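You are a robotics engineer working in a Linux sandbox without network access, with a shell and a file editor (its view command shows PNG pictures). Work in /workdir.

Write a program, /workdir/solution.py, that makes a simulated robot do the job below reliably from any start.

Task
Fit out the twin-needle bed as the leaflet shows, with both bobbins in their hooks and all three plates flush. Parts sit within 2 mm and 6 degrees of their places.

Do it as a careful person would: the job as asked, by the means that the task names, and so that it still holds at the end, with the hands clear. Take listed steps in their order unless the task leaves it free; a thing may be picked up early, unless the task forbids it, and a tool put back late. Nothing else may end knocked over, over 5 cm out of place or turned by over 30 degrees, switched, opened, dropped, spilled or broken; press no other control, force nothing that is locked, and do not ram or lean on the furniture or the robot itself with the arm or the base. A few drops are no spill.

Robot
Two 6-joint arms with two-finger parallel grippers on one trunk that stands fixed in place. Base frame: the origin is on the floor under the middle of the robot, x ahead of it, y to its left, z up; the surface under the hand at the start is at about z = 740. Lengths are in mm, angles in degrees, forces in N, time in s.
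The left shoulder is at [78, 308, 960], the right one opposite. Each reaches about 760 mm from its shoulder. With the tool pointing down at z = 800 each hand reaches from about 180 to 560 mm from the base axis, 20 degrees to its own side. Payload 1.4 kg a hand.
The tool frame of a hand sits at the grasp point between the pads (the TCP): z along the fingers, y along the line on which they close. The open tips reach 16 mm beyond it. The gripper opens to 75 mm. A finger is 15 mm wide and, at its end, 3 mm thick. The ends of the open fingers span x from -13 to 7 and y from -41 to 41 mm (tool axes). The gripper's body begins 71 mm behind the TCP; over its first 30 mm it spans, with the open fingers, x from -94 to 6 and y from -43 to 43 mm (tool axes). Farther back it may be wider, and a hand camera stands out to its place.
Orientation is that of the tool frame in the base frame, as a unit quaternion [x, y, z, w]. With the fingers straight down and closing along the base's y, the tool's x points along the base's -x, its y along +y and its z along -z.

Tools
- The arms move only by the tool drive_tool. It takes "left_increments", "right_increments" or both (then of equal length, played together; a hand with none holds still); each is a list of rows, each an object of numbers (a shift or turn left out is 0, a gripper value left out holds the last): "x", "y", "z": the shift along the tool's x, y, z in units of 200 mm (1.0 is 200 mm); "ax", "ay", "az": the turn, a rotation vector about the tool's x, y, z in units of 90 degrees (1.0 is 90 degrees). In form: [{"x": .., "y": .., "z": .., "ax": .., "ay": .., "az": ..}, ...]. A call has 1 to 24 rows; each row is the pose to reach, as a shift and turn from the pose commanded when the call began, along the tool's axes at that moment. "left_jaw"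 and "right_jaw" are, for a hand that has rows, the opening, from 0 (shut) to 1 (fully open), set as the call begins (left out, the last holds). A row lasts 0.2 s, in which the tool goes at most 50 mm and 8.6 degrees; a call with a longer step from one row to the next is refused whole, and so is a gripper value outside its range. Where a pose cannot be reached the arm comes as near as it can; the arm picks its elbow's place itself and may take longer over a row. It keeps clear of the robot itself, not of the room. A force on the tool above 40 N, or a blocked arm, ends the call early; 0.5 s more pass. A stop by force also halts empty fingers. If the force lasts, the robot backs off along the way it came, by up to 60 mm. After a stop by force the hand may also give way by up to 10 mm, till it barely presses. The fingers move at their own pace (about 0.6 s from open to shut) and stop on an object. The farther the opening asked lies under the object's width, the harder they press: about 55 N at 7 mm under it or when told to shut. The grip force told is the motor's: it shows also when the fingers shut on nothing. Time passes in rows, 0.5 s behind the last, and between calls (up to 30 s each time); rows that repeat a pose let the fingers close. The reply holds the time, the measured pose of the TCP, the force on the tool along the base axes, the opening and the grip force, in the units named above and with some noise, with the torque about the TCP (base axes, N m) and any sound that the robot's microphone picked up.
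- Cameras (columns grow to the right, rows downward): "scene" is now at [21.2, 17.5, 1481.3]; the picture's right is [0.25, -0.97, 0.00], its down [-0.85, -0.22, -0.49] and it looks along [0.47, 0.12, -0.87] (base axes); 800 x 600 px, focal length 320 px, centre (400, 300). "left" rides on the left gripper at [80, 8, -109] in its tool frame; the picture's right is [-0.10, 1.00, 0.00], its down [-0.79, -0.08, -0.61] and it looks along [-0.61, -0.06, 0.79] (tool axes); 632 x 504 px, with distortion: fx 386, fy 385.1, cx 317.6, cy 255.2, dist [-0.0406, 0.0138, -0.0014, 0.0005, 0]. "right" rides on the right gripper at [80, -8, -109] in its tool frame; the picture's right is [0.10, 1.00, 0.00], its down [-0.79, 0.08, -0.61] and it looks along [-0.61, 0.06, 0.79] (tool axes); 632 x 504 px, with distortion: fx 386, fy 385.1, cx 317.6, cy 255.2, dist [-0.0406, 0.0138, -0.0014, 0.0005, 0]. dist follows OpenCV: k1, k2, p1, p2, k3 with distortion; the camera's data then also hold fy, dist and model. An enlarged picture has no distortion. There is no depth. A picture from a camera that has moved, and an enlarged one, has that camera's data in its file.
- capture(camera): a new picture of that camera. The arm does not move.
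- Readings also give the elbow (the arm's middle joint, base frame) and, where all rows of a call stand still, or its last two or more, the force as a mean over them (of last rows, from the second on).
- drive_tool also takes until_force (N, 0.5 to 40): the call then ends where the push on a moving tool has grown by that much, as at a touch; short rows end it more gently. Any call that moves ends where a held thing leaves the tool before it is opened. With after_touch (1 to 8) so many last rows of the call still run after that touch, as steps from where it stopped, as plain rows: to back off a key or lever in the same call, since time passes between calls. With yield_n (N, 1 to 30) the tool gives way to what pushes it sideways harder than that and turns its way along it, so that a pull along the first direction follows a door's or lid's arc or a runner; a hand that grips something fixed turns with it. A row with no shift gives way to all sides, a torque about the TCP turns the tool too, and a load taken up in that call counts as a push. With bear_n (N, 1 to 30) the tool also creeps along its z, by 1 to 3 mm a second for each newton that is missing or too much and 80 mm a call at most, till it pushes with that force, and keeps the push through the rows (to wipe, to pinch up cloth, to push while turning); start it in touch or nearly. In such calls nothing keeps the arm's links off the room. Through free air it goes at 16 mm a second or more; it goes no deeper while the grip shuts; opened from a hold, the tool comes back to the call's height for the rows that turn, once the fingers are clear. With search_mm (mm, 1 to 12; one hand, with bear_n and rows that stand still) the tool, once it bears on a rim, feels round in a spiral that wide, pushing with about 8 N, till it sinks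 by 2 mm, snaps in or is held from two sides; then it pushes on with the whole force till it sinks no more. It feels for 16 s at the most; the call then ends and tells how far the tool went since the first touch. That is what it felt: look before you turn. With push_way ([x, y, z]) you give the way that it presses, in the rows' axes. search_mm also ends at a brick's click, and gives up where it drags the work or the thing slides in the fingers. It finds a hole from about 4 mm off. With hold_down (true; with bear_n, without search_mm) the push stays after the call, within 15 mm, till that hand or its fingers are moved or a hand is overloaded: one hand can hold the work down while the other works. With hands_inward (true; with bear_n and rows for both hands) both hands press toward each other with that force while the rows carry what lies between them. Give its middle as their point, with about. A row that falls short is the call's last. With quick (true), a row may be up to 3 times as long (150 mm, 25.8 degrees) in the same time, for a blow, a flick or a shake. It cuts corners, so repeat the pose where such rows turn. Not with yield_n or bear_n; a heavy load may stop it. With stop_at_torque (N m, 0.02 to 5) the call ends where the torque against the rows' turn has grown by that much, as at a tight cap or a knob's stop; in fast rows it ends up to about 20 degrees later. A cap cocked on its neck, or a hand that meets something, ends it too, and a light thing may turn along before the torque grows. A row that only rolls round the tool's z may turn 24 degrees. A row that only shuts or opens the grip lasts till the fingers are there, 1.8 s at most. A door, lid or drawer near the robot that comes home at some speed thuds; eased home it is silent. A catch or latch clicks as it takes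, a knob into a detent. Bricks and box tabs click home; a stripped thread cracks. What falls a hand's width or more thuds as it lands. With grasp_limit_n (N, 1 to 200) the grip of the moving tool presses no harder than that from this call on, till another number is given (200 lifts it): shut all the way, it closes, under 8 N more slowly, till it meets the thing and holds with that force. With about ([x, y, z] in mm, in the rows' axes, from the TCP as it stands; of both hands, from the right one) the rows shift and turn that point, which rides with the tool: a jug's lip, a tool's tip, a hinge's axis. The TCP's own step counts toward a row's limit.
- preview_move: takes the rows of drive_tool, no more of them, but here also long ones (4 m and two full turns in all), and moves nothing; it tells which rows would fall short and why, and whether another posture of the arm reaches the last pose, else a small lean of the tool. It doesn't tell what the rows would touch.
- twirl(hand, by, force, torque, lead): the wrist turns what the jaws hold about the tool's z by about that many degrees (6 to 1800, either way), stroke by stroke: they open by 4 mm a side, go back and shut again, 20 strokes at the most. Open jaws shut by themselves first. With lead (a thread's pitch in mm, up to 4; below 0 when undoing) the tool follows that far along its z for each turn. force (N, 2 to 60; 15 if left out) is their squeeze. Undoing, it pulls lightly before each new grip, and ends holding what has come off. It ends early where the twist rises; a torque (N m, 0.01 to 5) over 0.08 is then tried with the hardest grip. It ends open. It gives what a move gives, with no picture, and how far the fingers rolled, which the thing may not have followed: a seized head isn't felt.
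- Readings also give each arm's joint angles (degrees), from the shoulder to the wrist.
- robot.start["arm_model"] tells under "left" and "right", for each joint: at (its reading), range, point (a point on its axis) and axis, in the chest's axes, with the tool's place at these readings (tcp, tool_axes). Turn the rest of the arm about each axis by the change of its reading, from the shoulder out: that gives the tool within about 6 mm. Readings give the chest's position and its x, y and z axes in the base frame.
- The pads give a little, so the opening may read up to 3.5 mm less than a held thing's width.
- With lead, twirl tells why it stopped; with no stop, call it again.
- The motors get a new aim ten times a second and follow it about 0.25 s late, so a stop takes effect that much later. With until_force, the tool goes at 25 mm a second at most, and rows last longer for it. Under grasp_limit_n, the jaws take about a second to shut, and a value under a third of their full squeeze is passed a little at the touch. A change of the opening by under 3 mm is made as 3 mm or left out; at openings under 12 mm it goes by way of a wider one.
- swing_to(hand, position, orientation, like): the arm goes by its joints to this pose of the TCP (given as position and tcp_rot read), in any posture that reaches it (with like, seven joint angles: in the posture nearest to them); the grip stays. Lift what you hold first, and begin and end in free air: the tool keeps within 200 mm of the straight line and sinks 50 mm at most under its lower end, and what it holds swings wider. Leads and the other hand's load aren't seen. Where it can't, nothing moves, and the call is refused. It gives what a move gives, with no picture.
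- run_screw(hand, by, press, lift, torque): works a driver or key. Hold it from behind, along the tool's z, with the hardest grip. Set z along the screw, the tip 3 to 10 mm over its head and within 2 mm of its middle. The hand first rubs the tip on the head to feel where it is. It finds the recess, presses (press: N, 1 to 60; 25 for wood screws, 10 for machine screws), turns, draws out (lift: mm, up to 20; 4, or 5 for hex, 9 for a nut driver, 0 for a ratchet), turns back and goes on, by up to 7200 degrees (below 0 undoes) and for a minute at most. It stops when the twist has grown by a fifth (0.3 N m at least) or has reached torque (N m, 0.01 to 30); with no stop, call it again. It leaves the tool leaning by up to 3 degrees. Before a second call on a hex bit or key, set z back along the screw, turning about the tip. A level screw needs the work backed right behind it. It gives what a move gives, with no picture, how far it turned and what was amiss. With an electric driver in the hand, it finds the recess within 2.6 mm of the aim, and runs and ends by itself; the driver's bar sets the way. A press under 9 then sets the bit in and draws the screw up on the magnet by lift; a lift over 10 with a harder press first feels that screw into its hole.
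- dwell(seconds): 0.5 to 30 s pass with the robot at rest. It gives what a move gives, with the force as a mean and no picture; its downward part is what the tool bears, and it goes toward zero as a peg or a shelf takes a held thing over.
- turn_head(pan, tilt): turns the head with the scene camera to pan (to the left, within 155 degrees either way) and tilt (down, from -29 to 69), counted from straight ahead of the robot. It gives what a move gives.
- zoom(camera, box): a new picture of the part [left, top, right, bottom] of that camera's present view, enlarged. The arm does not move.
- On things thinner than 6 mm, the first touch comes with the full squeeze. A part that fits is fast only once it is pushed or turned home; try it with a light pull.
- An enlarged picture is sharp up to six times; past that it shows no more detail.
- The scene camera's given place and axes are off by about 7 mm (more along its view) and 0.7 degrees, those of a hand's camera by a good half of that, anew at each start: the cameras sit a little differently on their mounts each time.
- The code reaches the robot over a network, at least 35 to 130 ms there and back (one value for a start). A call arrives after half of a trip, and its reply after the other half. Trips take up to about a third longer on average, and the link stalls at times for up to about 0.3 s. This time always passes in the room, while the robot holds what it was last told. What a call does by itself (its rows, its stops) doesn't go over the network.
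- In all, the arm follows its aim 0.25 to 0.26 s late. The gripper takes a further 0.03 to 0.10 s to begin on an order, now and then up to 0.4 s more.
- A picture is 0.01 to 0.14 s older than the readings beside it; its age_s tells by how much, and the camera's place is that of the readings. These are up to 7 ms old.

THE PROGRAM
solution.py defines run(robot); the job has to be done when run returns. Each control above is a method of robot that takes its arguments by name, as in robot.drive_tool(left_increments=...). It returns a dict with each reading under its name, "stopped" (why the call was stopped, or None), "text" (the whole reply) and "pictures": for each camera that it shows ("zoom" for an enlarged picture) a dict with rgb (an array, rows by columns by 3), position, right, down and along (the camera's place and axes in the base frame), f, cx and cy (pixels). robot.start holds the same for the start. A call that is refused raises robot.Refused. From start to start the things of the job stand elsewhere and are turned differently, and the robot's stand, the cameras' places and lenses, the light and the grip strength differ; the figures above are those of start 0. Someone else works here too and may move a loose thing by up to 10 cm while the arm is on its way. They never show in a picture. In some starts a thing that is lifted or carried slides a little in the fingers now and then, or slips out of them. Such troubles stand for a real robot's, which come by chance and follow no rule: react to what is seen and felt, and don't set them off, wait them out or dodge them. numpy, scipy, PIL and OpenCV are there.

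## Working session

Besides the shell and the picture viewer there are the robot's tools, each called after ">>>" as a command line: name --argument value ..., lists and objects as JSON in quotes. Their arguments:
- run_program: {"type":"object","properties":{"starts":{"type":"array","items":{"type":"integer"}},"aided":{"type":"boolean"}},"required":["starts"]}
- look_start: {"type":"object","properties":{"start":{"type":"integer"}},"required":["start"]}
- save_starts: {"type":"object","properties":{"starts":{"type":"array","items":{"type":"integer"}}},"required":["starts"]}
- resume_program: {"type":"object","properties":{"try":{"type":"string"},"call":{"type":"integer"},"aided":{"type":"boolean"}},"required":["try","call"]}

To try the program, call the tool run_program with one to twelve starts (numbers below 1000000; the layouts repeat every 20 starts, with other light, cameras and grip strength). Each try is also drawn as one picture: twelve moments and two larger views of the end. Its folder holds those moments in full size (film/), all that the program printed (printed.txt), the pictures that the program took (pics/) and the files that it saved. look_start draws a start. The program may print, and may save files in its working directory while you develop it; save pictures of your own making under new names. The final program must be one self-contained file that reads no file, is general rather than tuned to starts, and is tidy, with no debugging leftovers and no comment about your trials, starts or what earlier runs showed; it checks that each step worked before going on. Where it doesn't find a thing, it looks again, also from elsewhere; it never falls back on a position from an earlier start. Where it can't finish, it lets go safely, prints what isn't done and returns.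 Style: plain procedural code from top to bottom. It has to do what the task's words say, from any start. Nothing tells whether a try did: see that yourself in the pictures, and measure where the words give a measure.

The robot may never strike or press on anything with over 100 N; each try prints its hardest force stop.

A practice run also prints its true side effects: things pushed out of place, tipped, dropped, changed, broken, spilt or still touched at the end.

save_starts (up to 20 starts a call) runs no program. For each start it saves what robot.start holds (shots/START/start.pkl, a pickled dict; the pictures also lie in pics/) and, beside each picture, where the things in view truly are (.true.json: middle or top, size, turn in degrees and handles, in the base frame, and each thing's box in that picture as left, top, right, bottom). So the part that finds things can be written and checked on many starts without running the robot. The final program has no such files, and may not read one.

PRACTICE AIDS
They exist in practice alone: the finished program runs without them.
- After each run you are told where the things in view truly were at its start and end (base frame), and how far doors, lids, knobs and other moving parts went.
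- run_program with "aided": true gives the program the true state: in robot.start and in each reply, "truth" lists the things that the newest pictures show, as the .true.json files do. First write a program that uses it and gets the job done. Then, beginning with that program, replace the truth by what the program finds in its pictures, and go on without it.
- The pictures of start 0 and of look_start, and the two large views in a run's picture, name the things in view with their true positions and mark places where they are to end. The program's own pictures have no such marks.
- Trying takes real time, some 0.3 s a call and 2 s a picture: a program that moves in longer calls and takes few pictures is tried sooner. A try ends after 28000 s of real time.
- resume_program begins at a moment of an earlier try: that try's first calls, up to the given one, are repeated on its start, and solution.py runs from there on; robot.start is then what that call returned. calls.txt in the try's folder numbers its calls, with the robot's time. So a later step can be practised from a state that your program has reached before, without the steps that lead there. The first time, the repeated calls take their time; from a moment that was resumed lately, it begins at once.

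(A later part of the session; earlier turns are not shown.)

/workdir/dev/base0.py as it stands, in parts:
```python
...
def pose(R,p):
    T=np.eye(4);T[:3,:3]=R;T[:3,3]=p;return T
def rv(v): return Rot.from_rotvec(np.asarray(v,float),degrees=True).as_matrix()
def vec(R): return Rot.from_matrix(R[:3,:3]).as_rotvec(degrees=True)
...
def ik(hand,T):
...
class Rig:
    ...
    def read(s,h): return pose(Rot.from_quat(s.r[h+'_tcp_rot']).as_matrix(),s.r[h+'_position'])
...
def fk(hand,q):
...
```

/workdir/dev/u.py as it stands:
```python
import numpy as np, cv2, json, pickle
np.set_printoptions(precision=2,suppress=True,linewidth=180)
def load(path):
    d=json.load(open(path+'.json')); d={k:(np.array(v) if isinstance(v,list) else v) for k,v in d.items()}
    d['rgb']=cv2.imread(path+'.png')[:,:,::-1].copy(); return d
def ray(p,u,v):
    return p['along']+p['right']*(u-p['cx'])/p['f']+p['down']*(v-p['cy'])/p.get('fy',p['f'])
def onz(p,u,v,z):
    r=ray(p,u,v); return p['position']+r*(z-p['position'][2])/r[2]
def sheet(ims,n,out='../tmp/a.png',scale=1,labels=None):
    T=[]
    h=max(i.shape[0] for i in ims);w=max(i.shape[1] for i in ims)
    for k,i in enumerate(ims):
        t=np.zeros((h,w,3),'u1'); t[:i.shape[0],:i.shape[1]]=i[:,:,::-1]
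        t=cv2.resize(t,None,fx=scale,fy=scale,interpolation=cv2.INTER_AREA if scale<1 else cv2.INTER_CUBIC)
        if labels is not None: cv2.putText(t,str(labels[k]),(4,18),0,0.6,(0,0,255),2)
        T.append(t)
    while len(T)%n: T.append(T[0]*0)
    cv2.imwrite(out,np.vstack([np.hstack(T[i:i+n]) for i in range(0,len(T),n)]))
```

>>> run_program --starts '[0]' --aided true

```text
start 0: the program ran to its end; ended at 113 s after 160 calls; force stops 0; side effects: none; picture: runs/004_start0/film.png
truly, at the start (base frame, mm): topstitch bobbin middle [446.0, -135.0, 762.0], turned -98.0 degrees; hook cover middle [406.0, 342.0, 765.0], turned 3.0 degrees; topstitch bobbin middle [506.0, -142.0, 762.0], turned -98.0 degrees; hook cover middle [506.0, 347.0, 765.0], turned 3.0 degrees; twin feed dog middle [387.0, -127.0, 762.0], turned -8.0 degrees; brass throat plate middle [316.0, 338.0, 759.0], turned 3.0 degrees; edge guide middle [322.0, -117.0, 758.0], turned -98.0 degrees; plate board middle [416.0, 343.0, 748.0], turned -87.0 degrees; bobbin board middle [411.0, -130.0, 750.0], turned -98.0 degrees
truly, at the end (base frame, mm): topstitch bobbin middle [446.0, -135.0, 762.0], turned -98.0 degrees; hook cover middle [406.0, 342.0, 765.0], turned 3.0 degrees; topstitch bobbin middle [506.0, -142.0, 762.0], turned -98.0 degrees; hook cover middle [506.0, 347.0, 765.0], turned 3.0 degrees; twin feed dog middle [387.0, -127.0, 762.0], turned -8.0 degrees; brass throat plate middle [316.0, 338.0, 759.0], turned 3.0 degrees; edge guide middle [322.0, -117.0, 758.0], turned -98.0 degrees; leaflet middle [749.0, 220.0, 873.0], turned -90.0 degrees; plate board middle [416.0, 343.0, 748.0], turned -87.0 degrees; bobbin board middle [411.0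, -130.0, 750.0], turned -98.0 degrees; leaflet middle [781.0, -220.0, 873.0], turned 90.0 degrees; blue kit box lid flap middle [929.0, 0.0, 741.0], turned to 0.0 degrees (shut 90.0, open 0.0)
truly, parts that move: blue kit box lid flap turns from 90 (shut) to 0 (open) degrees: 0 at the start, 0 to 0 on the way, 0 at the end
left t 3.0 cmd [530. 112. 875.] err [-12.6   3.5   0.8] [-0.33  1.87 -1.5 ] F [-3.4, 1.6, -0.6] q [23.3, 38.5, 0.0, 77.7, 39.2, 99.0, 19.9] []
```

```bash
cd /workdir/dev; python3 -c "import matplotlib; print(matplotlib.__version__)"; python3 - <<'EOF'
from base0 import *
rec=pickle.load(open('../runs/004_start0/rec.pkl','rb'))
Q=np.array([r['q'] for r in rec]);M=np.array([ik('left',r['T'])[0] for r in rec])
try:
    import matplotlib; matplotlib.use('Agg'); import matplotlib.pyplot as plt
    f,ax=plt.subplots(2,3,figsize=(16,8))
    for j in range(6):
        a=ax.flat[j];a.plot(Q[:,j]-Q[0,j]);a.plot(M[:,j]-Q[0,j],'.-');a.grid()
    plt.tight_layout();plt.savefig('../tmp/a.png')
except ImportError:
    for i in range(0,len(Q),2): print(i,Q[i]-Q[0],M[i]-Q[0])
EOF
```

```text
0 [0. 0. 0. 0. 0. 0.] [ 0.31 -1.75  2.13  0.94 -1.23  0.85]
2 [ 0.16 -0.2   0.2   0.3   0.3   0.3 ] [ 0.3  -1.85  1.97  0.79 -0.96  0.94]
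4 [ 0.32 -0.4   0.4   0.6   0.6   0.6 ] [ 0.42 -1.81  1.77  0.84 -0.53  0.81]
6 [ 0.48 -0.6   0.6   0.9   0.9   0.9 ] [ 0.52 -1.84  1.54  0.64 -0.41  0.98]
8 [ 0.64 -0.8   0.8   1.2   1.2   1.2 ] [ 0.55 -1.72  1.27  1.    0.15  0.88]
10 [ 0.8 -1.   1.   1.5  1.5  1.5] [ 0.57 -1.78  1.36  0.87  0.53  1.  ]
12 [ 0.96 -1.2   1.2   1.8   1.8   1.8 ] [ 0.61 -1.78  1.38  0.86  0.59  1.17]
14 [ 1.12 -1.4   1.4   2.1   2.1   2.1 ] [ 0.75 -1.81  1.45  1.01  1.08  1.28]
16 [ 1.28 -1.6   1.6   2.4   2.4   2.4 ] [ 1.01 -1.77  1.38  1.19  1.19  1.79]
18 [ 1.44 -1.8   1.8   2.7   2.7   2.7 ] [ 1.01 -1.84  1.51  1.32  1.72  1.89]
20 [ 1.6 -2.   2.   3.   3.   3. ] [ 1.15 -1.87  1.58  1.43  1.86  2.39]
22 [ 1.76 -2.2   2.2   3.3   3.3   3.3 ] [ 1.52 -1.88  1.76  2.2   1.98  2.56]
24 [ 1.6 -2.   2.   3.   3.   3. ] [ 1.56 -1.77  1.54  2.51  1.89  2.56]
26 [ 1.44 -1.8   1.8   2.7   2.7   2.7 ] [ 1.47 -1.7   1.4   2.59  1.91  2.59]
28 [ 1.28 -1.6   1.6   2.4   2.4   2.4 ] [ 1.29 -1.68  1.4   2.6   1.98  2.42]
30 [ 1.12 -1.4   1.4   2.1   2.1   2.1 ] [ 1.27 -1.8   1.66  2.32  1.9   2.51]
32 [ 0.96 -1.2   1.2   1.8   1.8   1.8 ] [ 1.2  -1.8   1.63  2.35  1.92  2.45]
34 [ 0.8 -1.   1.   1.5  1.5  1.5] [ 1.18 -1.81  1.64  2.34  1.87  2.19]
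36 [ 0.64 -0.8   0.8   1.2   1.2   1.2 ] [ 1.   -1.82  1.71  1.99  1.74  1.89]
38 [ 0.48 -0.6   0.6   0.9   0.9   0.9 ] [ 0.95 -1.73  1.45  2.15  1.7   1.6 ]
40 [ 0.32 -0.4   0.4   0.6   0.6   0.6 ] [ 0.76 -1.74  1.37  1.95  1.21  1.22]
42 [ 0.16 -0.2   0.2   0.3   0.3   0.3 ] [ 0.64 -1.74  1.33  1.39  1.31  0.95]
44 [0. 0. 0. 0. 0. 0.] [ 0.46 -1.63  1.36  0.99  0.9   0.71]
46 [-0.16  0.2  -0.2  -0.3  -0.3  -0.3 ] [ 0.26 -1.2   1.23  0.86  0.7   0.45]
48 [-0.32  0.4  -0.4  -0.6  -0.6  -0.6 ] [ 0.12 -1.07  0.75  0.93  0.28  0.24]
50 [-0.48  0.6  -0.6  -0.9  -0.9  -0.9 ] [ 0.04 -0.92  0.74 -0.03  0.12 -0.15]
52 [-0.64  0.8  -0.8  -1.2  -1.2  -1.2 ] [-0.17 -0.63  0.64 -0.22 -0.16 -0.3 ]
54 [-0.8  1.  -1.  -1.5 -1.5 -1.5] [-0.29 -0.59  0.76 -0.58 -0.68 -0.77]
56 [-0.96  1.2  -1.2  -1.8  -1.8  -1.8 ] [-0.54 -0.07 -0.14 -0.47 -0.71 -1.35]
58 [-1.12  1.4  -1.4  -2.1  -2.1  -2.1 ] [-0.71  0.3  -0.74 -0.53 -1.05 -1.34]
60 [-1.28  1.6  -1.6  -2.4  -2.4  -2.4 ] [-0.88  0.2  -0.62 -1.1  -1.38 -1.42]
62 [-1.44  1.8  -1.8  -2.7  -2.7  -2.7 ] [-1.2   0.41 -0.6  -1.58 -1.37 -2.08]
64 [-1.6  2.  -2.  -3.  -3.  -3. ] [-1.25  0.51 -0.73 -1.85 -1.71 -2.18]
66 [-1.76  2.2  -2.2  -3.3  -3.3  -3.3 ] [-1.44  0.51 -0.71 -2.58 -2.06 -2.76]
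68 [-1.6  2.  -2.  -3.  -3.  -3. ] [-1.42  0.53 -0.63 -2.73 -2.2  -2.66]
70 [-1.44  1.8  -1.8  -2.7  -2.7  -2.7 ] [-1.39  0.52 -0.72 -2.74 -2.17 -2.61]
72 [-1.28  1.6  -1.6  -2.4  -2.4  -2.4 ] [-1.31  0.55 -0.81 -2.64 -2.08 -2.62]
74 [-1.12  1.4  -1.4  -2.1  -2.1  -2.1 ] [-1.21  0.6  -0.9  -2.56 -2.   -2.63]
76 [-0.96  1.2  -1.2  -1.8  -1.8  -1.8 ] [-1.17  0.54 -0.8  -2.66 -1.87 -2.55]
78 [-0.8  1.  -1.  -1.5 -1.5 -1.5] [-1.11  0.52 -0.76 -2.65 -1.86 -2.25]
80 [-0.64  0.8  -0.8  -1.2  -1.2  -1.2 ] [-1.09  0.63 -0.95 -2.16 -1.83 -2.14]
82 [-0.48  0.6  -0.6  -0.9  -0.9  -0.9 ] [-0.92  0.5  -0.7  -2.24 -1.76 -1.72]
84 [-0.32  0.4  -0.4  -0.6  -0.6  -0.6 ] [-0.77  0.51 -0.73 -2.11 -1.83 -1.36]
86 [-0.16  0.2  -0.2  -0.3  -0.3  -0.3 ] [-0.58  0.53 -0.8  -1.52 -1.51 -1.25]
88 [0. 0. 0. 0. 0. 0.] [-0.39  0.46 -0.65 -1.25 -1.27 -0.56]
90 [ 0.16 -0.2   0.2   0.3   0.3   0.3 ] [-0.29  0.46 -0.37 -1.11 -0.62 -0.45]
92 [ 0.32 -0.4   0.4   0.6   0.6   0.6 ] [-0.06  0.47 -0.2  -0.61 -0.5   0.09]
94 [ 0.48 -0.6   0.6   0.9   0.9   0.9 ] [ 0.07  0.46 -0.13 -0.51 -0.12  0.18]
96 [ 0.64 -0.8   0.8   1.2   1.2   1.2 ] [ 0.26  0.43  0.1  -0.17 -0.03  0.69]
98 [ 0.8 -1.   1.   1.5  1.5  1.5] [ 0.3   0.52 -0.04  0.83  0.46  0.63]
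100 [ 0.96 -1.2   1.2   1.8   1.8   1.8 ] [0.57 0.47 0.31 0.75 0.67 1.15]
102 [ 1.12 -1.4   1.4   2.1   2.1   2.1 ] [0.78 0.54 0.63 0.93 0.93 1.47]
104 [ 1.28 -1.6   1.6   2.4   2.4   2.4 ] [1.01 0.42 0.78 1.47 1.12 1.57]
106 [ 1.44 -1.8   1.8   2.7   2.7   2.7 ] [1.18 0.19 1.08 1.5  1.43 2.02]
108 [ 1.6 -2.   2.   3.   3.   3. ] [1.42 0.09 1.23 2.05 1.41 2.42]
110 [ 1.68 -2.1   2.1   3.15  3.15  3.15] [ 1.37 -0.04  1.34  2.06  2.05  2.39]
112 [ 1.68 -2.1   2.1   3.15  3.15  3.15] [ 1.37 -0.04  1.34  2.06  2.05  2.39]
114 [ 1.68 -2.1   2.1   3.15  3.15  3.15] [ 1.37 -0.04  1.34  2.06  2.05  2.39]
116 [ 1.68 -2.1   2.1   3.15  3.15  3.15] [ 1.37 -0.04  1.34  2.06  2.05  2.39]
118 [ 1.68 -2.1   2.1   3.15  3.15  3.15] [ 1.37 -0.04  1.34  2.06  2.05  2.39]Traceback (most recent call last):
  File "<string>", line 1, in <module>
    import matplotlib; print(matplotlib.__version__)
    ^^^^^^^^^^^^^^^^^
ModuleNotFoundError: No module named 'matplotlib'
```

```bash
cd /workdir/dev; python3 - <<'EOF'
from base0 import *
rec=pickle.load(open('../runs/004_start0/rec.pkl','rb'))
L={p['tag']:p for p in pickle.load(open('../runs/004_start0/log.pkl','rb'))}
Q=np.array([r['q'] for r in rec]);
J=np.array([r['r']['left_joint angles'] for r in rec])[:,[0,1,3,4,5,6]]*[-1,1,1,1,1,-1]+[0,0,0.04,13.76,-90,0]
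for i in list(range(0,60,3))+list(range(60,119,1))[::3]:
    T=fk('left',J[i]);M=rec[i]['T'];s=''
    if i in L:
        p=L[i];C=pose(np.stack([p['right'],p['down'],p['along']],1),p['position']);X=np.linalg.inv(T)@C;s=f"{X[:3,3]} {vec(X)}"
    print(i,J[i]-Q[i],M[:3,3]-T[:3,3],vec(M@np.linalg.inv(T)),s,rec[i]['r']['left_force'])
EOF
```

```text
0 [ 0.28 -1.83  2.22  0.79 -1.12  0.87] [-0.27  0.06 -0.39] [-0.05  0.17  0.01] [  80.45    7.22 -109.12] [-28.39 -31.37  91.79] [-3.4, 2.3, 0.7]
3 [ 0.04 -1.43  1.42  0.44 -1.07  0.42] [0.3  0.18 0.24] [-0.07  0.01  0.1 ] [  80.22    7.11 -109.38] [-28.55 -31.42  91.75] [-4.0, 2.4, 0.8]
6 [-0.   -1.23  0.82 -0.11 -1.32  0.07] [ 0.18  0.36 -0.39] [-0.   -0.04  0.04] [  80.22    7.31 -108.81] [-28.49 -31.31  91.78] [-2.1, 1.1, -0.6]
9 [-0.14 -0.93  0.52 -0.56 -1.17 -0.38] [-0.25  0.01 -0.34] [-0.    0.16  0.04] [  80.43    7.05 -109.19] [-28.4  -31.38  91.81] [-0.7, -0.1, 0.1]
12 [-0.38 -0.63  0.22 -1.01 -1.12 -0.63] [-0.16  0.1  -0.39] [-0.04  0.11 -0.  ] [  80.47    7.04 -108.95] [-28.41 -31.34  91.76] [-0.9, 0.6, -0.5]
15 [-0.32 -0.33 -0.08 -1.06 -1.07 -0.88] [ 0.14 -0.09 -0.29] [-0.06 -0.09 -0.06] [  80.27    7.16 -109.08] [-28.42 -31.45  91.82] [-0.3, -0.8, -0.6]
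18 [-0.36 -0.03 -0.28 -1.31 -1.02 -0.83] [ 0.17 -0.56  0.2 ] [ 0.01 -0.1  -0.06] [  80.21    6.63 -109.38] [-28.47 -31.47  91.75] [0.5, -0.9, 0.5]
21 [-0.4   0.27 -0.38 -0.96 -1.17 -0.78] [ 0.27 -0.02  0.2 ] [ 0.01 -0.02 -0.06] [  80.16    7.03 -109.28] [-28.52 -31.43  91.83] [0.5, -1.3, 0.2]
24 [-0.12  0.17 -0.28 -0.61 -1.02 -0.43] [0.46 0.3  0.29] [-0.08  0.03  0.06] [  79.93    7.28 -109.12] [-28.56 -31.43  91.73] [0.9, -1.3, -0.1]
27 [ 0.12 -0.13 -0.08 -0.16 -0.57  0.02] [ 0.19  0.09 -0.14] [-0.04  0.12  0.06] [  80.4     7.11 -108.99] [-28.44 -31.36  91.75] [-0.7, -0.5, 0.4]
30 [ 0.16 -0.43  0.22  0.29 -0.22  0.37] [ 0.06 -0.04 -0.4 ] [ 0.03 -0.01 -0.04] [  80.47    7.01 -109.02] [-28.46 -31.37  91.83] [-1.6, 0.7, -0.2]
33 [ 0.3  -0.73  0.52  0.74  0.23  0.62] [-0.05  0.11 -0.29] [ 0.09 -0.   -0.01] [  80.28    7.24 -108.95] [-28.48 -31.39  91.74] [0.1, 0.0, -0.3]
36 [ 0.34 -1.03  0.82  0.89  0.58  0.57] [-0.01  0.15 -0.44] [ 0.02  0.01 -0.1 ] [  80.27    7.05 -108.89] [-28.48 -31.39  91.82] [-1.6, 1.0, 0.2]
39 [ 0.38 -1.23  0.82  1.34  1.03  0.62] [-0.38 -0.4  -0.21] [-0.02 -0.02  0.02] [  80.75    6.37 -109.36] [-28.38 -31.39  91.78] [-4.2, 2.5, -0.6]
42 [ 0.52 -1.53  1.22  1.09  0.88  0.67] [ 0.42 -0.13  0.58] [ 0.06 -0.13  0.04] [  80.01    6.99 -109.3 ] [-28.59 -31.52  91.71] [-2.4, 1.8, -0.6]
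45 [ 0.36 -1.63  1.42  1.14  0.93  0.82] [ 0.05  0.36 -0.32] [ 0.04 -0.1  -0.05] [  80.44    7.2  -109.01] [-28.52 -31.38  91.83] [-4.7, 2.7, -1.0]
48 [ 0.5  -1.53  1.32  1.39  0.88  0.77] [ 0.02 -0.5   0.25] [ 0.04  0.02 -0.12] [  80.14    6.57 -109.18] [-28.47 -31.53  91.83] [-3.7, 1.2, -1.8]
51 [ 0.54 -1.63  1.52  0.64  0.93  0.82] [-0.61  0.06 -0.84] [0.03 0.08 0.02] [  81.01    7.11 -108.91] [-28.41 -31.35  91.86] [-2.2, 1.7, -0.4]
54 [ 0.48 -1.63  1.72  0.99  0.88  0.67] [ 0.08  0.12 -0.47] [-0.01  0.02 -0.05] [  80.57    7.22 -108.86] [-28.46 -31.36  91.79] [-4.9, 2.5, -0.9]
57 [ 0.42 -1.43  1.22  1.34  0.93  0.62] [ 0.1  -0.07 -0.32] [-0.01 -0.02  0.05] [  80.11    6.91 -108.84] [-28.5  -31.41  91.72] [-2.8, 2.4, 0.3]
60 [ 0.46 -1.43  1.02  1.29  0.98  0.97] [-0.07 -0.4  -0.12] [ 0.04 -0.01 -0.04] [  80.42    6.59 -109.17] [-28.48 -31.41  91.8 ] [-3.9, 1.7, -0.1]
63 [ 0.3  -1.43  1.32  0.94  1.13  0.72] [ 0.15 -0.09  0.33] [-0.04 -0.05  0.03] [  80.16    6.86 -109.33] [-28.48 -31.47  91.7 ] [-3.3, 1.5, 1.4]
66 [ 0.34 -1.73  1.52  0.69  1.18  0.57] [-0.05 -0.01 -0.28] [0.05 0.02 0.04] [  80.34    7.03 -109.14] [-28.45 -31.47  91.78] [-2.2, 1.6, 0.2]
69 [ 0.1  -1.33  1.02  0.24  0.63  0.12] [-0.1   0.21 -0.24] [ 0.09 -0.04 -0.04] [  80.62    7.36 -108.85] [-28.49 -31.36  91.85] [-4.8, 2.2, -0.6]
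72 [-0.04 -1.03  0.82 -0.21  0.28 -0.23] [0.36 0.13 0.32] [ 0.   -0.08  0.03] [  79.74    7.24 -108.94] [-28.52 -31.46  91.71] [-1.9, 1.5, 0.1]
75 [-0.18 -0.73  0.52 -0.66 -0.07 -0.68] [0.47 0.24 0.31] [ 0.01 -0.04  0.03] [  79.95    7.34 -109.02] [-28.56 -31.46  91.78] [-1.5, 2.2, -0.7]
78 [-0.32 -0.43  0.22 -1.21 -0.42 -0.73] [-0.07  0.4   0.28] [ 0.05 -0.    0.06] [  80.34    7.59 -109.43] [-28.46 -31.41  91.8 ] [-0.6, 0.0, 0.1]
81 [-0.46 -0.13 -0.08 -1.16 -0.87 -0.78] [ 0.09 -0.18  0.3 ] [ 0.06 -0.08  0.06] [  80.44    6.76 -109.43] [-28.52 -31.48  91.81] [-0.4, 0.1, -0.2]
84 [-0.5   0.07 -0.28 -1.51 -1.22 -0.73] [ 0.34  0.3  -0.06] [-0.02 -0.01  0.08] [  80.1     7.2  -109.06] [-28.5  -31.41  91.71] [1.5, -0.9, 0.8]
87 [-0.54  0.37 -0.58 -1.06 -1.17 -0.68] [0.59 0.31 0.08] [ 0.05 -0.05 -0.01] [  80.37    7.31 -108.89] [-28.5  -31.42  91.81] [1.5, -1.2, 1.3]
90 [-0.48  0.67 -0.58 -1.31 -0.92 -0.83] [0.49 0.18 0.18] [-0.01 -0.1  -0.03] [  79.98    7.34 -109.06] [-28.54 -31.43  91.81] [2.4, -0.9, -0.2]
93 [-0.32  0.97 -0.68 -1.36 -1.17 -0.58] [-0.26 -0.05  0.05] [-0.02  0.01  0.04] [  80.34    7.08 -109.32] [-28.44 -31.42  91.75] [3.3, -1.5, -0.2]
96 [-0.36  1.27 -0.78 -1.31 -1.12 -0.53] [-0.24 -0.35 -0.08] [-0.09  0.02 -0.08] [  80.68    6.89 -109.23] [-28.4  -31.44  91.78] [3.6, -1.7, 0.6]
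99 [-0.3   1.57 -0.98 -0.96 -1.27 -0.68] [-0.13  0.06 -0.12] [ 0.07 -0.01 -0.02] [  80.46    7.12 -109.27] [-28.47 -31.37  91.89] [2.6, -1.5, 0.9]
102 [-0.34  1.77 -0.58 -1.41 -1.22 -0.53] [-0.21  0.18 -0.66] [0.09 0.18 0.11] [  80.55    7.05 -108.91] [-28.42 -31.3   91.81] [4.0, -2.0, -0.2]
105 [-0.28  1.87 -0.38 -1.16 -1.37 -0.58] [ 0.42 -0.05  0.93] [-0.03 -0.18  0.1 ] [  79.69    7.17 -109.24] [-28.63 -31.49  91.71] [3.8, -1.5, -0.5]
108 [-0.22  2.07 -0.68 -1.01 -1.52 -0.53] [0.19 0.05 0.15] [-0.08  0.02  0.06] [  80.06    7.03 -109.3 ] [-28.55 -31.46  91.73] [4.1, -2.1, -1.0]
111 [-0.3   2.07 -0.78 -1.06 -1.07 -0.68] [-0.05 -0.18 -0.09] [-0.06 -0.    0.06]  [3.9, -1.2, -0.2]
114 [-0.3   2.07 -0.78 -1.06 -1.07 -0.68] [-0.05 -0.18 -0.09] [-0.06 -0.    0.06]  [4.4, -2.2, 0.1]
117 [-0.3   2.07 -0.78 -1.06 -1.07 -0.68] [-0.05 -0.18 -0.09] [-0.06 -0.    0.06]  [4.0, -2.0, 0.0]
```

```bash
cd /workdir/dev; python3 - <<'EOF'
from u import *
L=pickle.load(open('../runs/003_start0/log.pkl','rb'))
def proj(p,P):
    P=P-p['position'];d=P@p['along'];return np.stack([P@p['right']/d*p['f']+p['cx'],P@p['down']/d*p['f']+p['cy']],-1),d
ims=[]
for i in (11,16,21,24,39):
    p=L[i];im=p['rgb'].copy()
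    for x0,x1,y in((-79,71,125),(-35,35,80)):
        C=np.array([[x0,y,0],[x1,y,0],[x1,-y,0],[x0,-y,0],[x0,y,0]])+[549,112,795.]
        for a,b in zip(C,C[1:]):
            uv,d=proj(p,np.linspace(a,b,60))
            for q in uv[d>10]: cv2.circle(im,(int(q[0]),int(q[1])),1,(255,0,0),-1)
    ims.append(im)
L=pickle.load(open('../runs/004_start0/log.pkl','rb'));ims.append(L[0]['rgb'])
sheet(ims,3)
EOF
```

```text
(no output)
```

View /workdir/tmp/a.png

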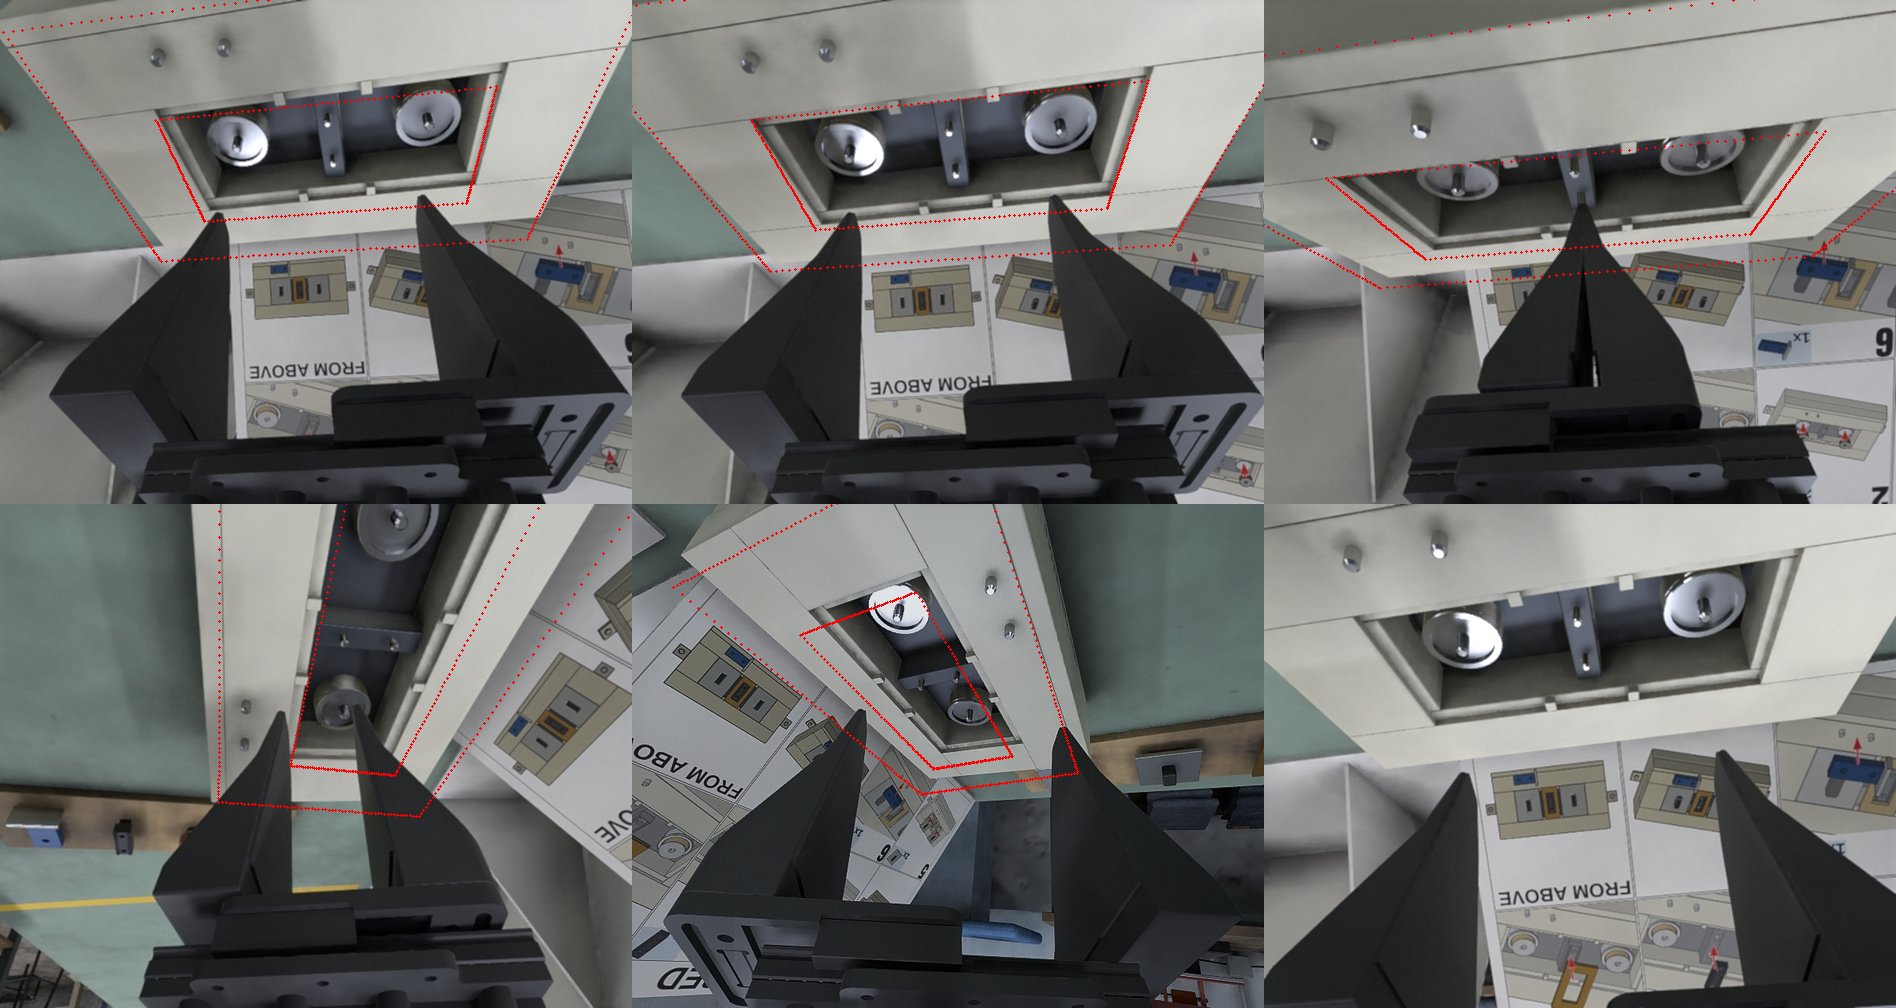

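```bash
cd /workdir/dev; cat > geo.py <<'EOF'
"""offline geometry measurement"""
from u import *
from base0 import pose,rv,vec
from scipy.optimize import least_squares
from scipy.ndimage import gaussian_filter1d
def seg(a,b,side,kind,n):
    a=np.array(a,float);b=np.array(b,float);t=(np.arange(n)+.5)/n;d=(b-a)/np.linalg.norm(b-a)
    return np.hstack([a+np.outer(t,b-a),np.tile([*d,*side,kind],(n,1))])
def ring(c,r,kind,n=24):
    t=np.arange(n)*2*np.pi/n;e=np.stack([np.cos(t),np.sin(t),0*t],1)
    return np.hstack([c+r*e,np.cross([0,0,1],e),-e,np.full((n,1),kind)])
def box(x0,x1,y0,y1,z0,z1):
    x0,x1=sorted((x0,x1));y0,y1=sorted((y0,y1))
    return np.array([[1,0,0,x1],[-1,0,0,-x0],[0,1,0,y1],[0,-1,0,-y0],[0,0,1,z1],[0,0,-1,-z0]],float)
def cyl(x,y,r,z0,z1):
    t=np.arange(24)*np.pi/12
    return np.vstack([np.stack([np.cos(t),np.sin(t),0*t,r*.995+x*np.cos(t)+y*np.sin(t)],1),[0,0,1,z1],[0,0,-1,-z0]])
def hidden(P,eye,solids,grow=-0.15):
    h=np.zeros(len(P),bool)
    for S in solids:
        a=P@S[:,:3].T-S[:,3]-grow;d=(eye-P)@S[:,:3].T;d[abs(d)<1e-9]=1e-9;t=-a/d
        h|=np.maximum(np.where(d<0,t,0).max(1),0)<np.where(d>0,t,1).min(1)
    return h
def proj(p,T,P):
    Q=P@T[:3,:3].T+T[:3,3];return Q[:,:2]/np.maximum(Q[:,2:],1)*p['f']+[p['cx']-.5,p['cy']-.5]
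def cam(p): return pose(Rot.from_matrix(np.stack([p['right'],p['down'],p['along']],1)).as_matrix(),p['position'])
from base0 import Rot
def measure(p,T,E,solids,R,extra=None):
    if 'g' not in p: p['g']=np.sqrt(cv2.GaussianBlur(p['rgb'].astype('f4'),(0,0),.6)+4)
    uv=proj(p,T,E[:,:3]);t=proj(p,T,E[:,:3]+E[:,3:6]*.1)-uv;t/=np.linalg.norm(t,axis=1)[:,None]+1e-9;n=t[:,::-1]*[1,-1]
    n*=np.sign(((proj(p,T,E[:,:3]+E[:,6:9]*.1)-uv)*n).sum(1)+1e-12)[:,None]
    H,W=p['rgb'].shape[:2];eye=np.linalg.inv(T)[:3,3]
    ok=(uv>R+2).all(1)&(uv<[W-R-2,H-R-2]).all(1)&~hidden(E[:,:3],eye,solids)
    if extra is not None: ok&=~extra(p,T,E[:,:3])
    i=np.flatnonzero(ok);k=np.arange(-R-3,R+3.01,.5)
    if not len(i): return i,uv[i],n[i]
    pr=0
    for s in(-2,-1,0,1,2):
        X=(uv[i,None]+n[i,None]*k[:,None]+t[i,None]*s).astype('f4');pr=pr+cv2.remap(p['g'],X[...,0],X[...,1],cv2.INTER_CUBIC)/5
    g=gaussian_filter1d(pr,1.4,1,order=1)*2;l=gaussian_filter1d(pr.mean(2),2,1,order=2)*10
    K=E[i,9:10];s=np.where(K==2,l,np.where(K==0,np.sqrt((g**2).mean(2)),g.mean(2)*K))[:,6:-6];k=k[6:-6]
    j=s.argmax(1);good=(j>0)&(j<len(k)-1)&(s.max(1)>0.07);j=j.clip(1,len(k)-2);r=np.arange(len(i))
    a,b,c=s[r,j-1],s[r,j],s[r,j+1];o=k[j]+.25*(a-c)/(a-2*b+c-1e-9)
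    return i[good],(uv[i]+n[i]*o[:,None])[good],n[i][good]
def nudge(T,x): return T@pose(rv(x[3:]),x[:3])
def bundle(model,par,free,groups,Ts,rounds=(3,2,1,.8),extra=None,verbose=True):
    for mm in rounds:
        obs=[]
        for gi,(G,T) in enumerate(zip(groups,Ts)):
            E,S=model(par,np.linalg.inv(T)[:3,3])
            for p in G: obs.append((gi,p,*measure(p,T,E,S,max(2,int(mm*p['f']/np.linalg.norm(T[:3,3]))),extra)))
        def res(x):
            q=dict(par);q.update({k:par[k]+v for k,v in zip(free,x)});out=[x[:len(free)]*.2]
            TT=[nudge(T,x[len(free)+6*g:][:6]) for g,T in enumerate(Ts)];EE=[model(q,np.linalg.inv(T)[:3,3])[0] for T in Ts]
            for gi,p,i,uv,n in obs: out.append(((proj(p,TT[gi],EE[gi][i,:3])-uv)*n).sum(1))
            return np.concatenate(out+[x[len(free):]*.01])
        x=np.zeros(len(free)+6*len(Ts));r0=res(x);J=np.stack([(res(x+e*.01)-r0)/.01 for e in np.eye(len(x))],1)
        for it in range(15):
            r=r0+J@x;c=max(.5,mm*2*.7**it);w=1/(1+(r/c)**2);H=J.T@(J*w[:,None]);x=x-np.linalg.solve(H,J.T@(w*r))
        for k,v in zip(free,x): par[k]+=v
        Ts=[nudge(T,x[len(free)+6*g:][:6]) for g,T in enumerate(Ts)]
    if verbose: print('med',np.median(abs(r)),len(r),{k:round(float(par[k]),2) for k in free})
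    return Ts
def draw(p,T,E,S,z=2,extra=None):
    im=cv2.resize((255*(p['rgb']/255.)**.75).astype('u1'),None,fx=z,fy=z,interpolation=cv2.INTER_CUBIC)
    v=~hidden(E[:,:3],np.linalg.inv(T)[:3,3],S)
    if extra is not None: v&=~extra(p,T,E[:,:3])
    for q in (proj(p,T,E[v,:3])+.5)*z-.5:
        if abs(q).max()<5000: cv2.circle(im,(int(q[0]*8),int(q[1]*8)),6,(255,0,0),-1,cv2.LINE_AA,3)
    return im
def fingers(p,T,P):
    if p.get('cam','scene')=='scene': return np.zeros(len(P),bool)
    X=np.linalg.inv(p['read'][p['cam']])@cam(p);M=X@T;w=p['r'][p['cam']+'_width']/2
    S=[np.array([[1,0,0,7],[0,0,1,16],[0,-s,0,-w],[0,s*.94,.34,.94*(w+3)+.34*16],[-.72,0,.69,13]]) for s in(1,-1)]+[box(-94,8,-70,70,-200,-58)]
    return hidden(P@M[:3,:3].T+M[:3,3],X[:3,3],S,3)
def sil(x,y,r,z0,z1,eye,n=4):
    d=eye[:2]-[x,y];a=np.arctan2(d[1],d[0]);b=np.arccos(r/np.linalg.norm(d));out=[]
    for t in(a+b,a-b):
        e=np.array([np.cos(t),np.sin(t),0]);out.append(seg([x,y,z0]+r*e,[x,y,z1]+r*e,-e,0,n))
    return np.vstack(out)
def pnp(p,P,uv):
    K=np.array([[p['f'],0,p['cx']],[0,p['f'],p['cy']],[0,0,1]]);_,r,t=cv2.solvePnP(np.array(P,float),np.array(uv,float),K,None,flags=cv2.SOLVEPNP_SQPNP)
    return pose(cv2.Rodrigues(r)[0],t[:,0])
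EOF
cat > bedgeo.py <<'EOF'
from geo import *
par=dict(a=35.4,b=80,la=31,lb=75,ld=4,xf=-79,xb=71,Y=125,gr=-71,s0=17.5,s1=22.5,sx=31,bw=6,bz=-10,fz=-32,hy=52,hx=0,hr=17,hi=14,hz=-16,hf=-19,hp=-11,hpr=2.5,dx=14,dz=-3,dr=2.2,gx=-60,gy0=-36,gy1=-64,gz=7,gpr=2.5,H=55,sa=35.4,t1=1.6,t2=1.3,t3=1.5)
def model(q,eye):
    globals().update(q);E=[];S=[]
    for s in(1,-1):
        E+=[seg([xf+3,s*Y,0],[xb-3,s*Y,0],[0,-s,0],1,30),seg([-a+2,s*b,0],[a-2,s*b,0],[0,s,0],1,20),seg([-la+2,s*lb,-ld],[la-2,s*lb,-ld],[0,s,0],1,20)]
        E+=[seg([-la+2,s*b,-ld],[la-2,s*b,-ld],[0,-s,0],1,20)]
        S+=[box(s*a,s*70,-Y,Y,-H,0),box(-a-1,a+1,s*b,s*Y,-H,0),box(s*la,s*50,-b,b,-H,-ld),box(-a,a,s*lb,s*100,-H,-ld),cyl(hx,s*hy,hr,fz,hf)]
        E+=[seg([s*la,-bw+1,bz],[s*la,bw-1,bz],[-s,0,0],0,5),seg([-la+2,s*bw,bz],[la-2,s*bw,bz],[0,-s,0],0,15)]
        E+=[ring([hx,s*hy,hz],hr,1),ring([hx,s*hy,hz],hi,0),ring([hx,s*hy,hf],hi,0)[[0,1,2,22,23]],ring([hx,s*hy,hp],t1,0,10),ring([s*dx,0,dz],t2,0,10),sil(hx,s*hy,hpr,hf+1,hp-2,eye),sil(s*dx,0,dr,bz+1,dz-2,eye)]
        gy=gy0 if s>0 else gy1
        E+=[ring([gx,gy,gz],t3,0,10),sil(gx,gy,gpr,1,gz-2,eye),ring([gx,gy,0],gpr,0,12)[4:9]]
        for r in(1,-1):
            for y0,y1,n in((0,s0-1,6),(s1+1,lb-1,18)):
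                E+=[seg([s*a,r*y0,0],[s*a,r*y1,0],[s,0,0],1,n),seg([s*la,r*y0,-ld],[s*la,r*y1,-ld],[s,0,0],1,n),seg([s*a,r*y0,-ld],[s*a,r*y1,-ld],[-s,0,0],1,n)]
            E+=[seg([s*sa,r*(b+3),0],[s*sa,r*(Y-3),0],[s,0,0],2,20),seg([s*la,r*10,fz],[s*la,r*70,fz],[-s,0,0],-1,15)]
            E+=[seg([s*(sx+.5),r*s0,0],[s*(a-.5),r*s0,0],[0,r,0],1,4),seg([s*(sx+.5),r*s1,0],[s*(a-.5),r*s1,0],[0,-r,0],1,4),seg([s*sx,r*(s0+.5),0],[s*sx,r*(s1-.5),0],[s,0,0],1,4)]
            S+=[box(s*sx,s*40,r*s0,r*s1,-5,0)]
    E+=[seg([xf,-Y+3,0],[xf,Y-3,0],[1,0,0],1,40),seg([xb,-Y+3,0],[xb,Y-3,0],[-1,0,0],0,40),seg([gr,-Y+3,0],[gr,Y-3,0],[1,0,0],2,40),seg([xf,-Y+9,-H],[xf,Y-9,-H],[0,0,1],1,20)]
    S+=[box(xf,-40,-Y,Y,-H,0),box(-la,la,-bw,bw,fz,bz)]
    return np.vstack(E),S
if __name__=='__main__':
    L=pickle.load(open('../runs/003_start0/log.pkl','rb'))
    groups=[L[11:15],L[16:20],L[21:23],L[24:26],L[39:41],[load('../runs/002_start0/pics/006_zoom')]]
    C=[[-35.4,-80,0],[-35.4,80,0],[35.4,80,0],[35.4,-80,0]]
    Ts=[pnp(L[11],C,[(159,110),(507,62),(477,180),(206,209)]),pnp(L[16],C,[(120,118),(521,66),(481,190),(181,222)]),pnp(L[21],C,[(71,177),(554,117),(485,219),(168,250)]),
        pnp(L[24],[C[0],C[3],[-33,20,0],[33,20,0],[33,-20,0],[0,52,-11]],[(291,256),(388,263),(313,101),(442,118),(419,184),(398,15)]),
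        pnp(L[39],C,[(292,66),(387,233),(311,249),(177,106)]),pnp(groups[5][0],C,[(578,343),(190,260),(235,128),(610,206)])]
    Ts=bundle(model,par,[],groups,Ts,(2,1.5),fingers)
    Ts=bundle(model,par,[k for k in par if k!='Y'],groups,Ts,(2.5,2,1.5,1,.7),fingers)
    for G,T in zip(groups,Ts): B=cam(G[0])@T;print(B[:3,3],vec(B))
    pickle.dump((par,Ts),open('bed.pkl','wb'))
    sheet([draw(p,Ts[g],*model(par,np.linalg.inv(Ts[g])[:3,3]),1,fingers) for g,p in[(1,L[17]),(1,L[18]),(0,L[14]),(2,L[21]),(3,L[25]),(4,L[40])]],3)
EOF
time python3 bedgeo.py
```

```text
med 0.9563758128521538 5034 {}
med 0.4928314021008503 5606 {'a': 35.47, 'b': 79.49, 'la': 28.88, 'lb': 74.26, 'ld': 4.21, 'xf': -79.82, 'xb': 69.61, 'gr': -69.96, 's0': 17.51, 's1': 22.51, 'sx': 28.75, 'bw': 5.54, 'bz': -10.44, 'fz': -29.13, 'hy': 52.07, 'hx': -0.04, 'hr': 16.84, 'hi': 16.78, 'hz': -15.95, 'hf': -18.74, 'hp': -10.65, 'hpr': 2.67, 'dx': 14.29, 'dz': -4.28, 'dr': 0.72, 'gx': -58.9, 'gy0': -35.97, 'gy1': -64.01, 'gz': 7.16, 'gpr': 2.41, 'H': 57.28, 'sa': 35.28, 't1': 2.71, 't2': 0.72, 't3': 1.42}
[540.48 113.93 794.03] [-0.54  3.76  1.51]
[544.3  114.57 793.64] [-1.29  6.55  1.16]
[549.37 113.2  790.08] [-0.83  3.39  1.3 ]
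[542.07 118.19 792.65] [0.34 4.71 1.74]
[539.16 104.24 789.7 ] [-0.39  3.45  0.29]
[551.   113.46 792.13] [-0.07 -0.24 -0.06]
real	0m7.340s
user	0m8.165s
sys	0m0.224s
```

View /workdir/tmp/a.png

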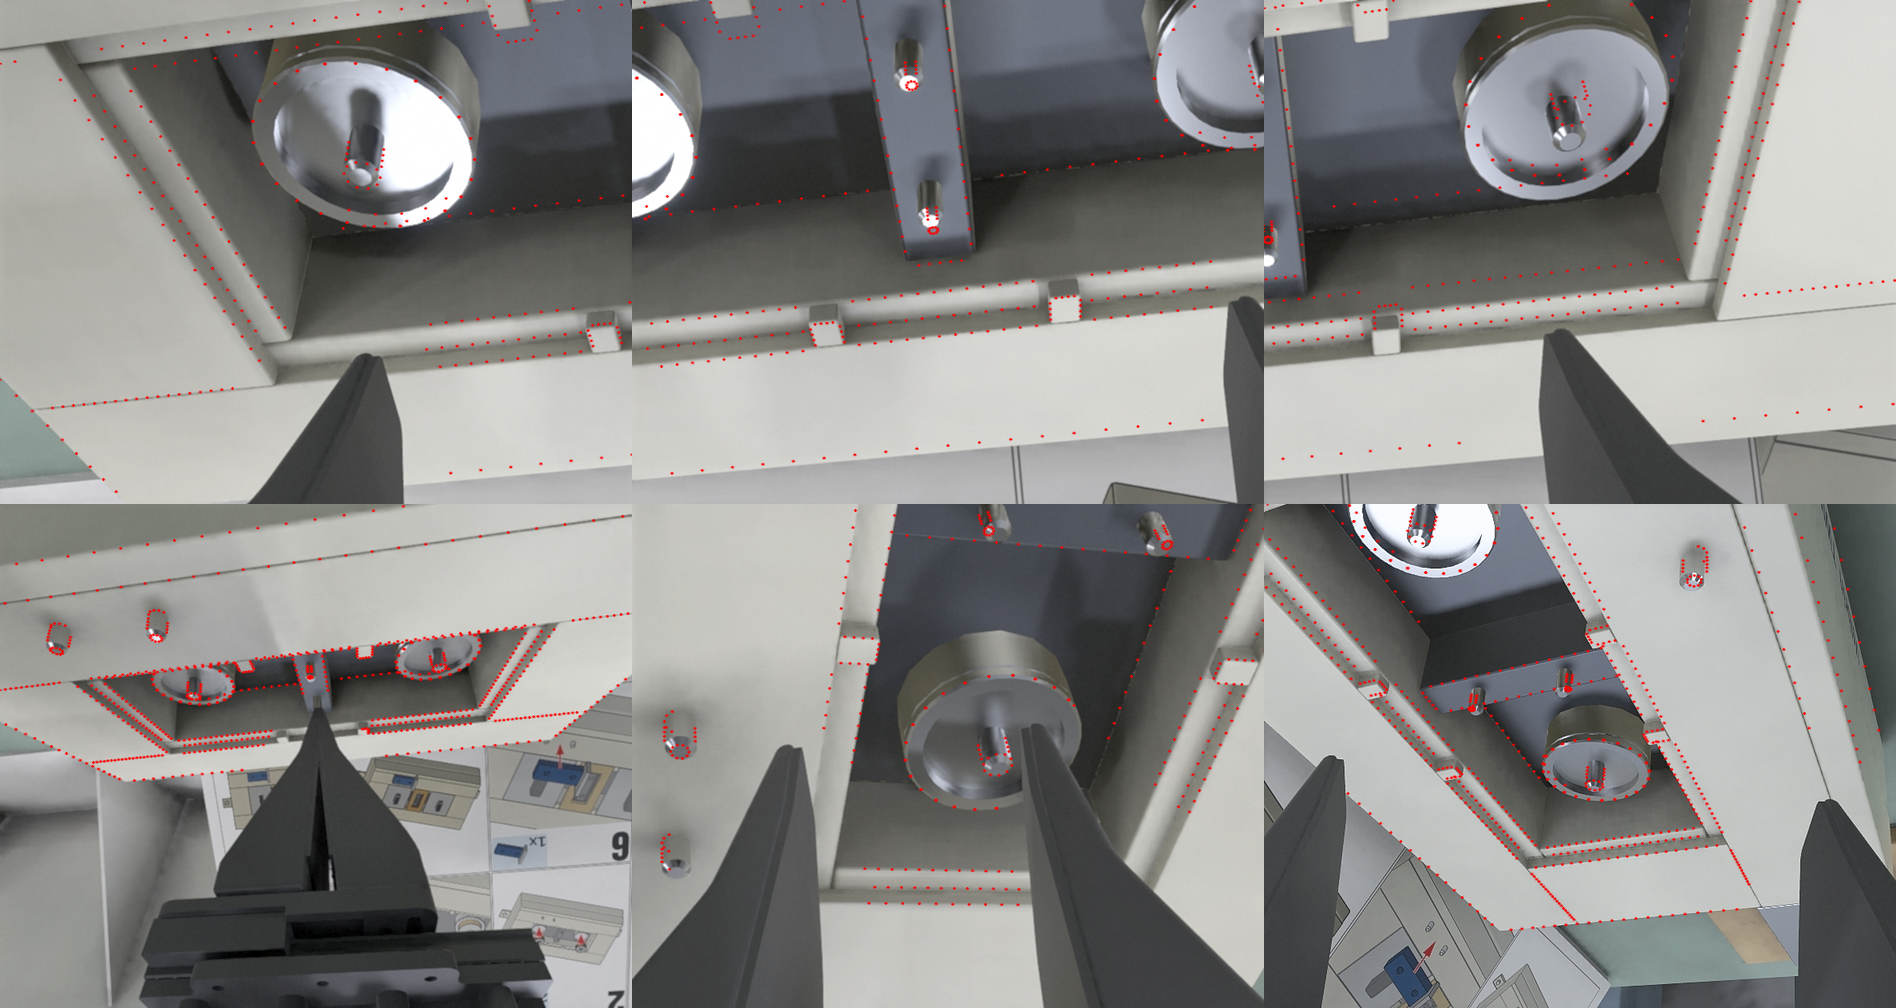

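```bash
cd /workdir/dev; python3 - <<'EOF'
import re
s=open('bedgeo.py').read()
s=s.replace("def model(","par.update(a=35.5,b=79.5,la=29,lb=74,xf=-80,xb=70,gr=-70,sx=29,fz=-30,gx=-59,hp=-10.5)\ndef model(")
s=s.replace("pnp(L[11],C,[(159,110),(507,62),(477,180),(206,209)]),pnp(L[16],C,[(120,118),(521,66),(481,190),(181,222)])",
"pnp(L[11],C+X,[(159,110),(507,62),(477,181),(206,209),(224,48),(157,60),(150,248)]),pnp(L[16],C+X,[(120,118),(521,66),(481,193),(181,222),(195,51),(118,64),(130,252)])")
open('bedgeo.py','w').write(s)
EOF
python3 bedgeo.py
```

```text
Traceback (most recent call last):
  File "/workdir/dev/bedgeo.py", line 27, in <module>
    Ts=[pnp(L[11],C+X,[(159,110),(507,62),(477,181),(206,209),(224,48),(157,60),(150,248)]),pnp(L[16],C+X,[(120,118),(521,66),(481,193),(181,222),(195,51),(118,64),(130,252)]),pnp(L[21],C,[(71,177),(554,117),(485,219),(168,250)]),
                    ^
NameError: name 'X' is not defined
```

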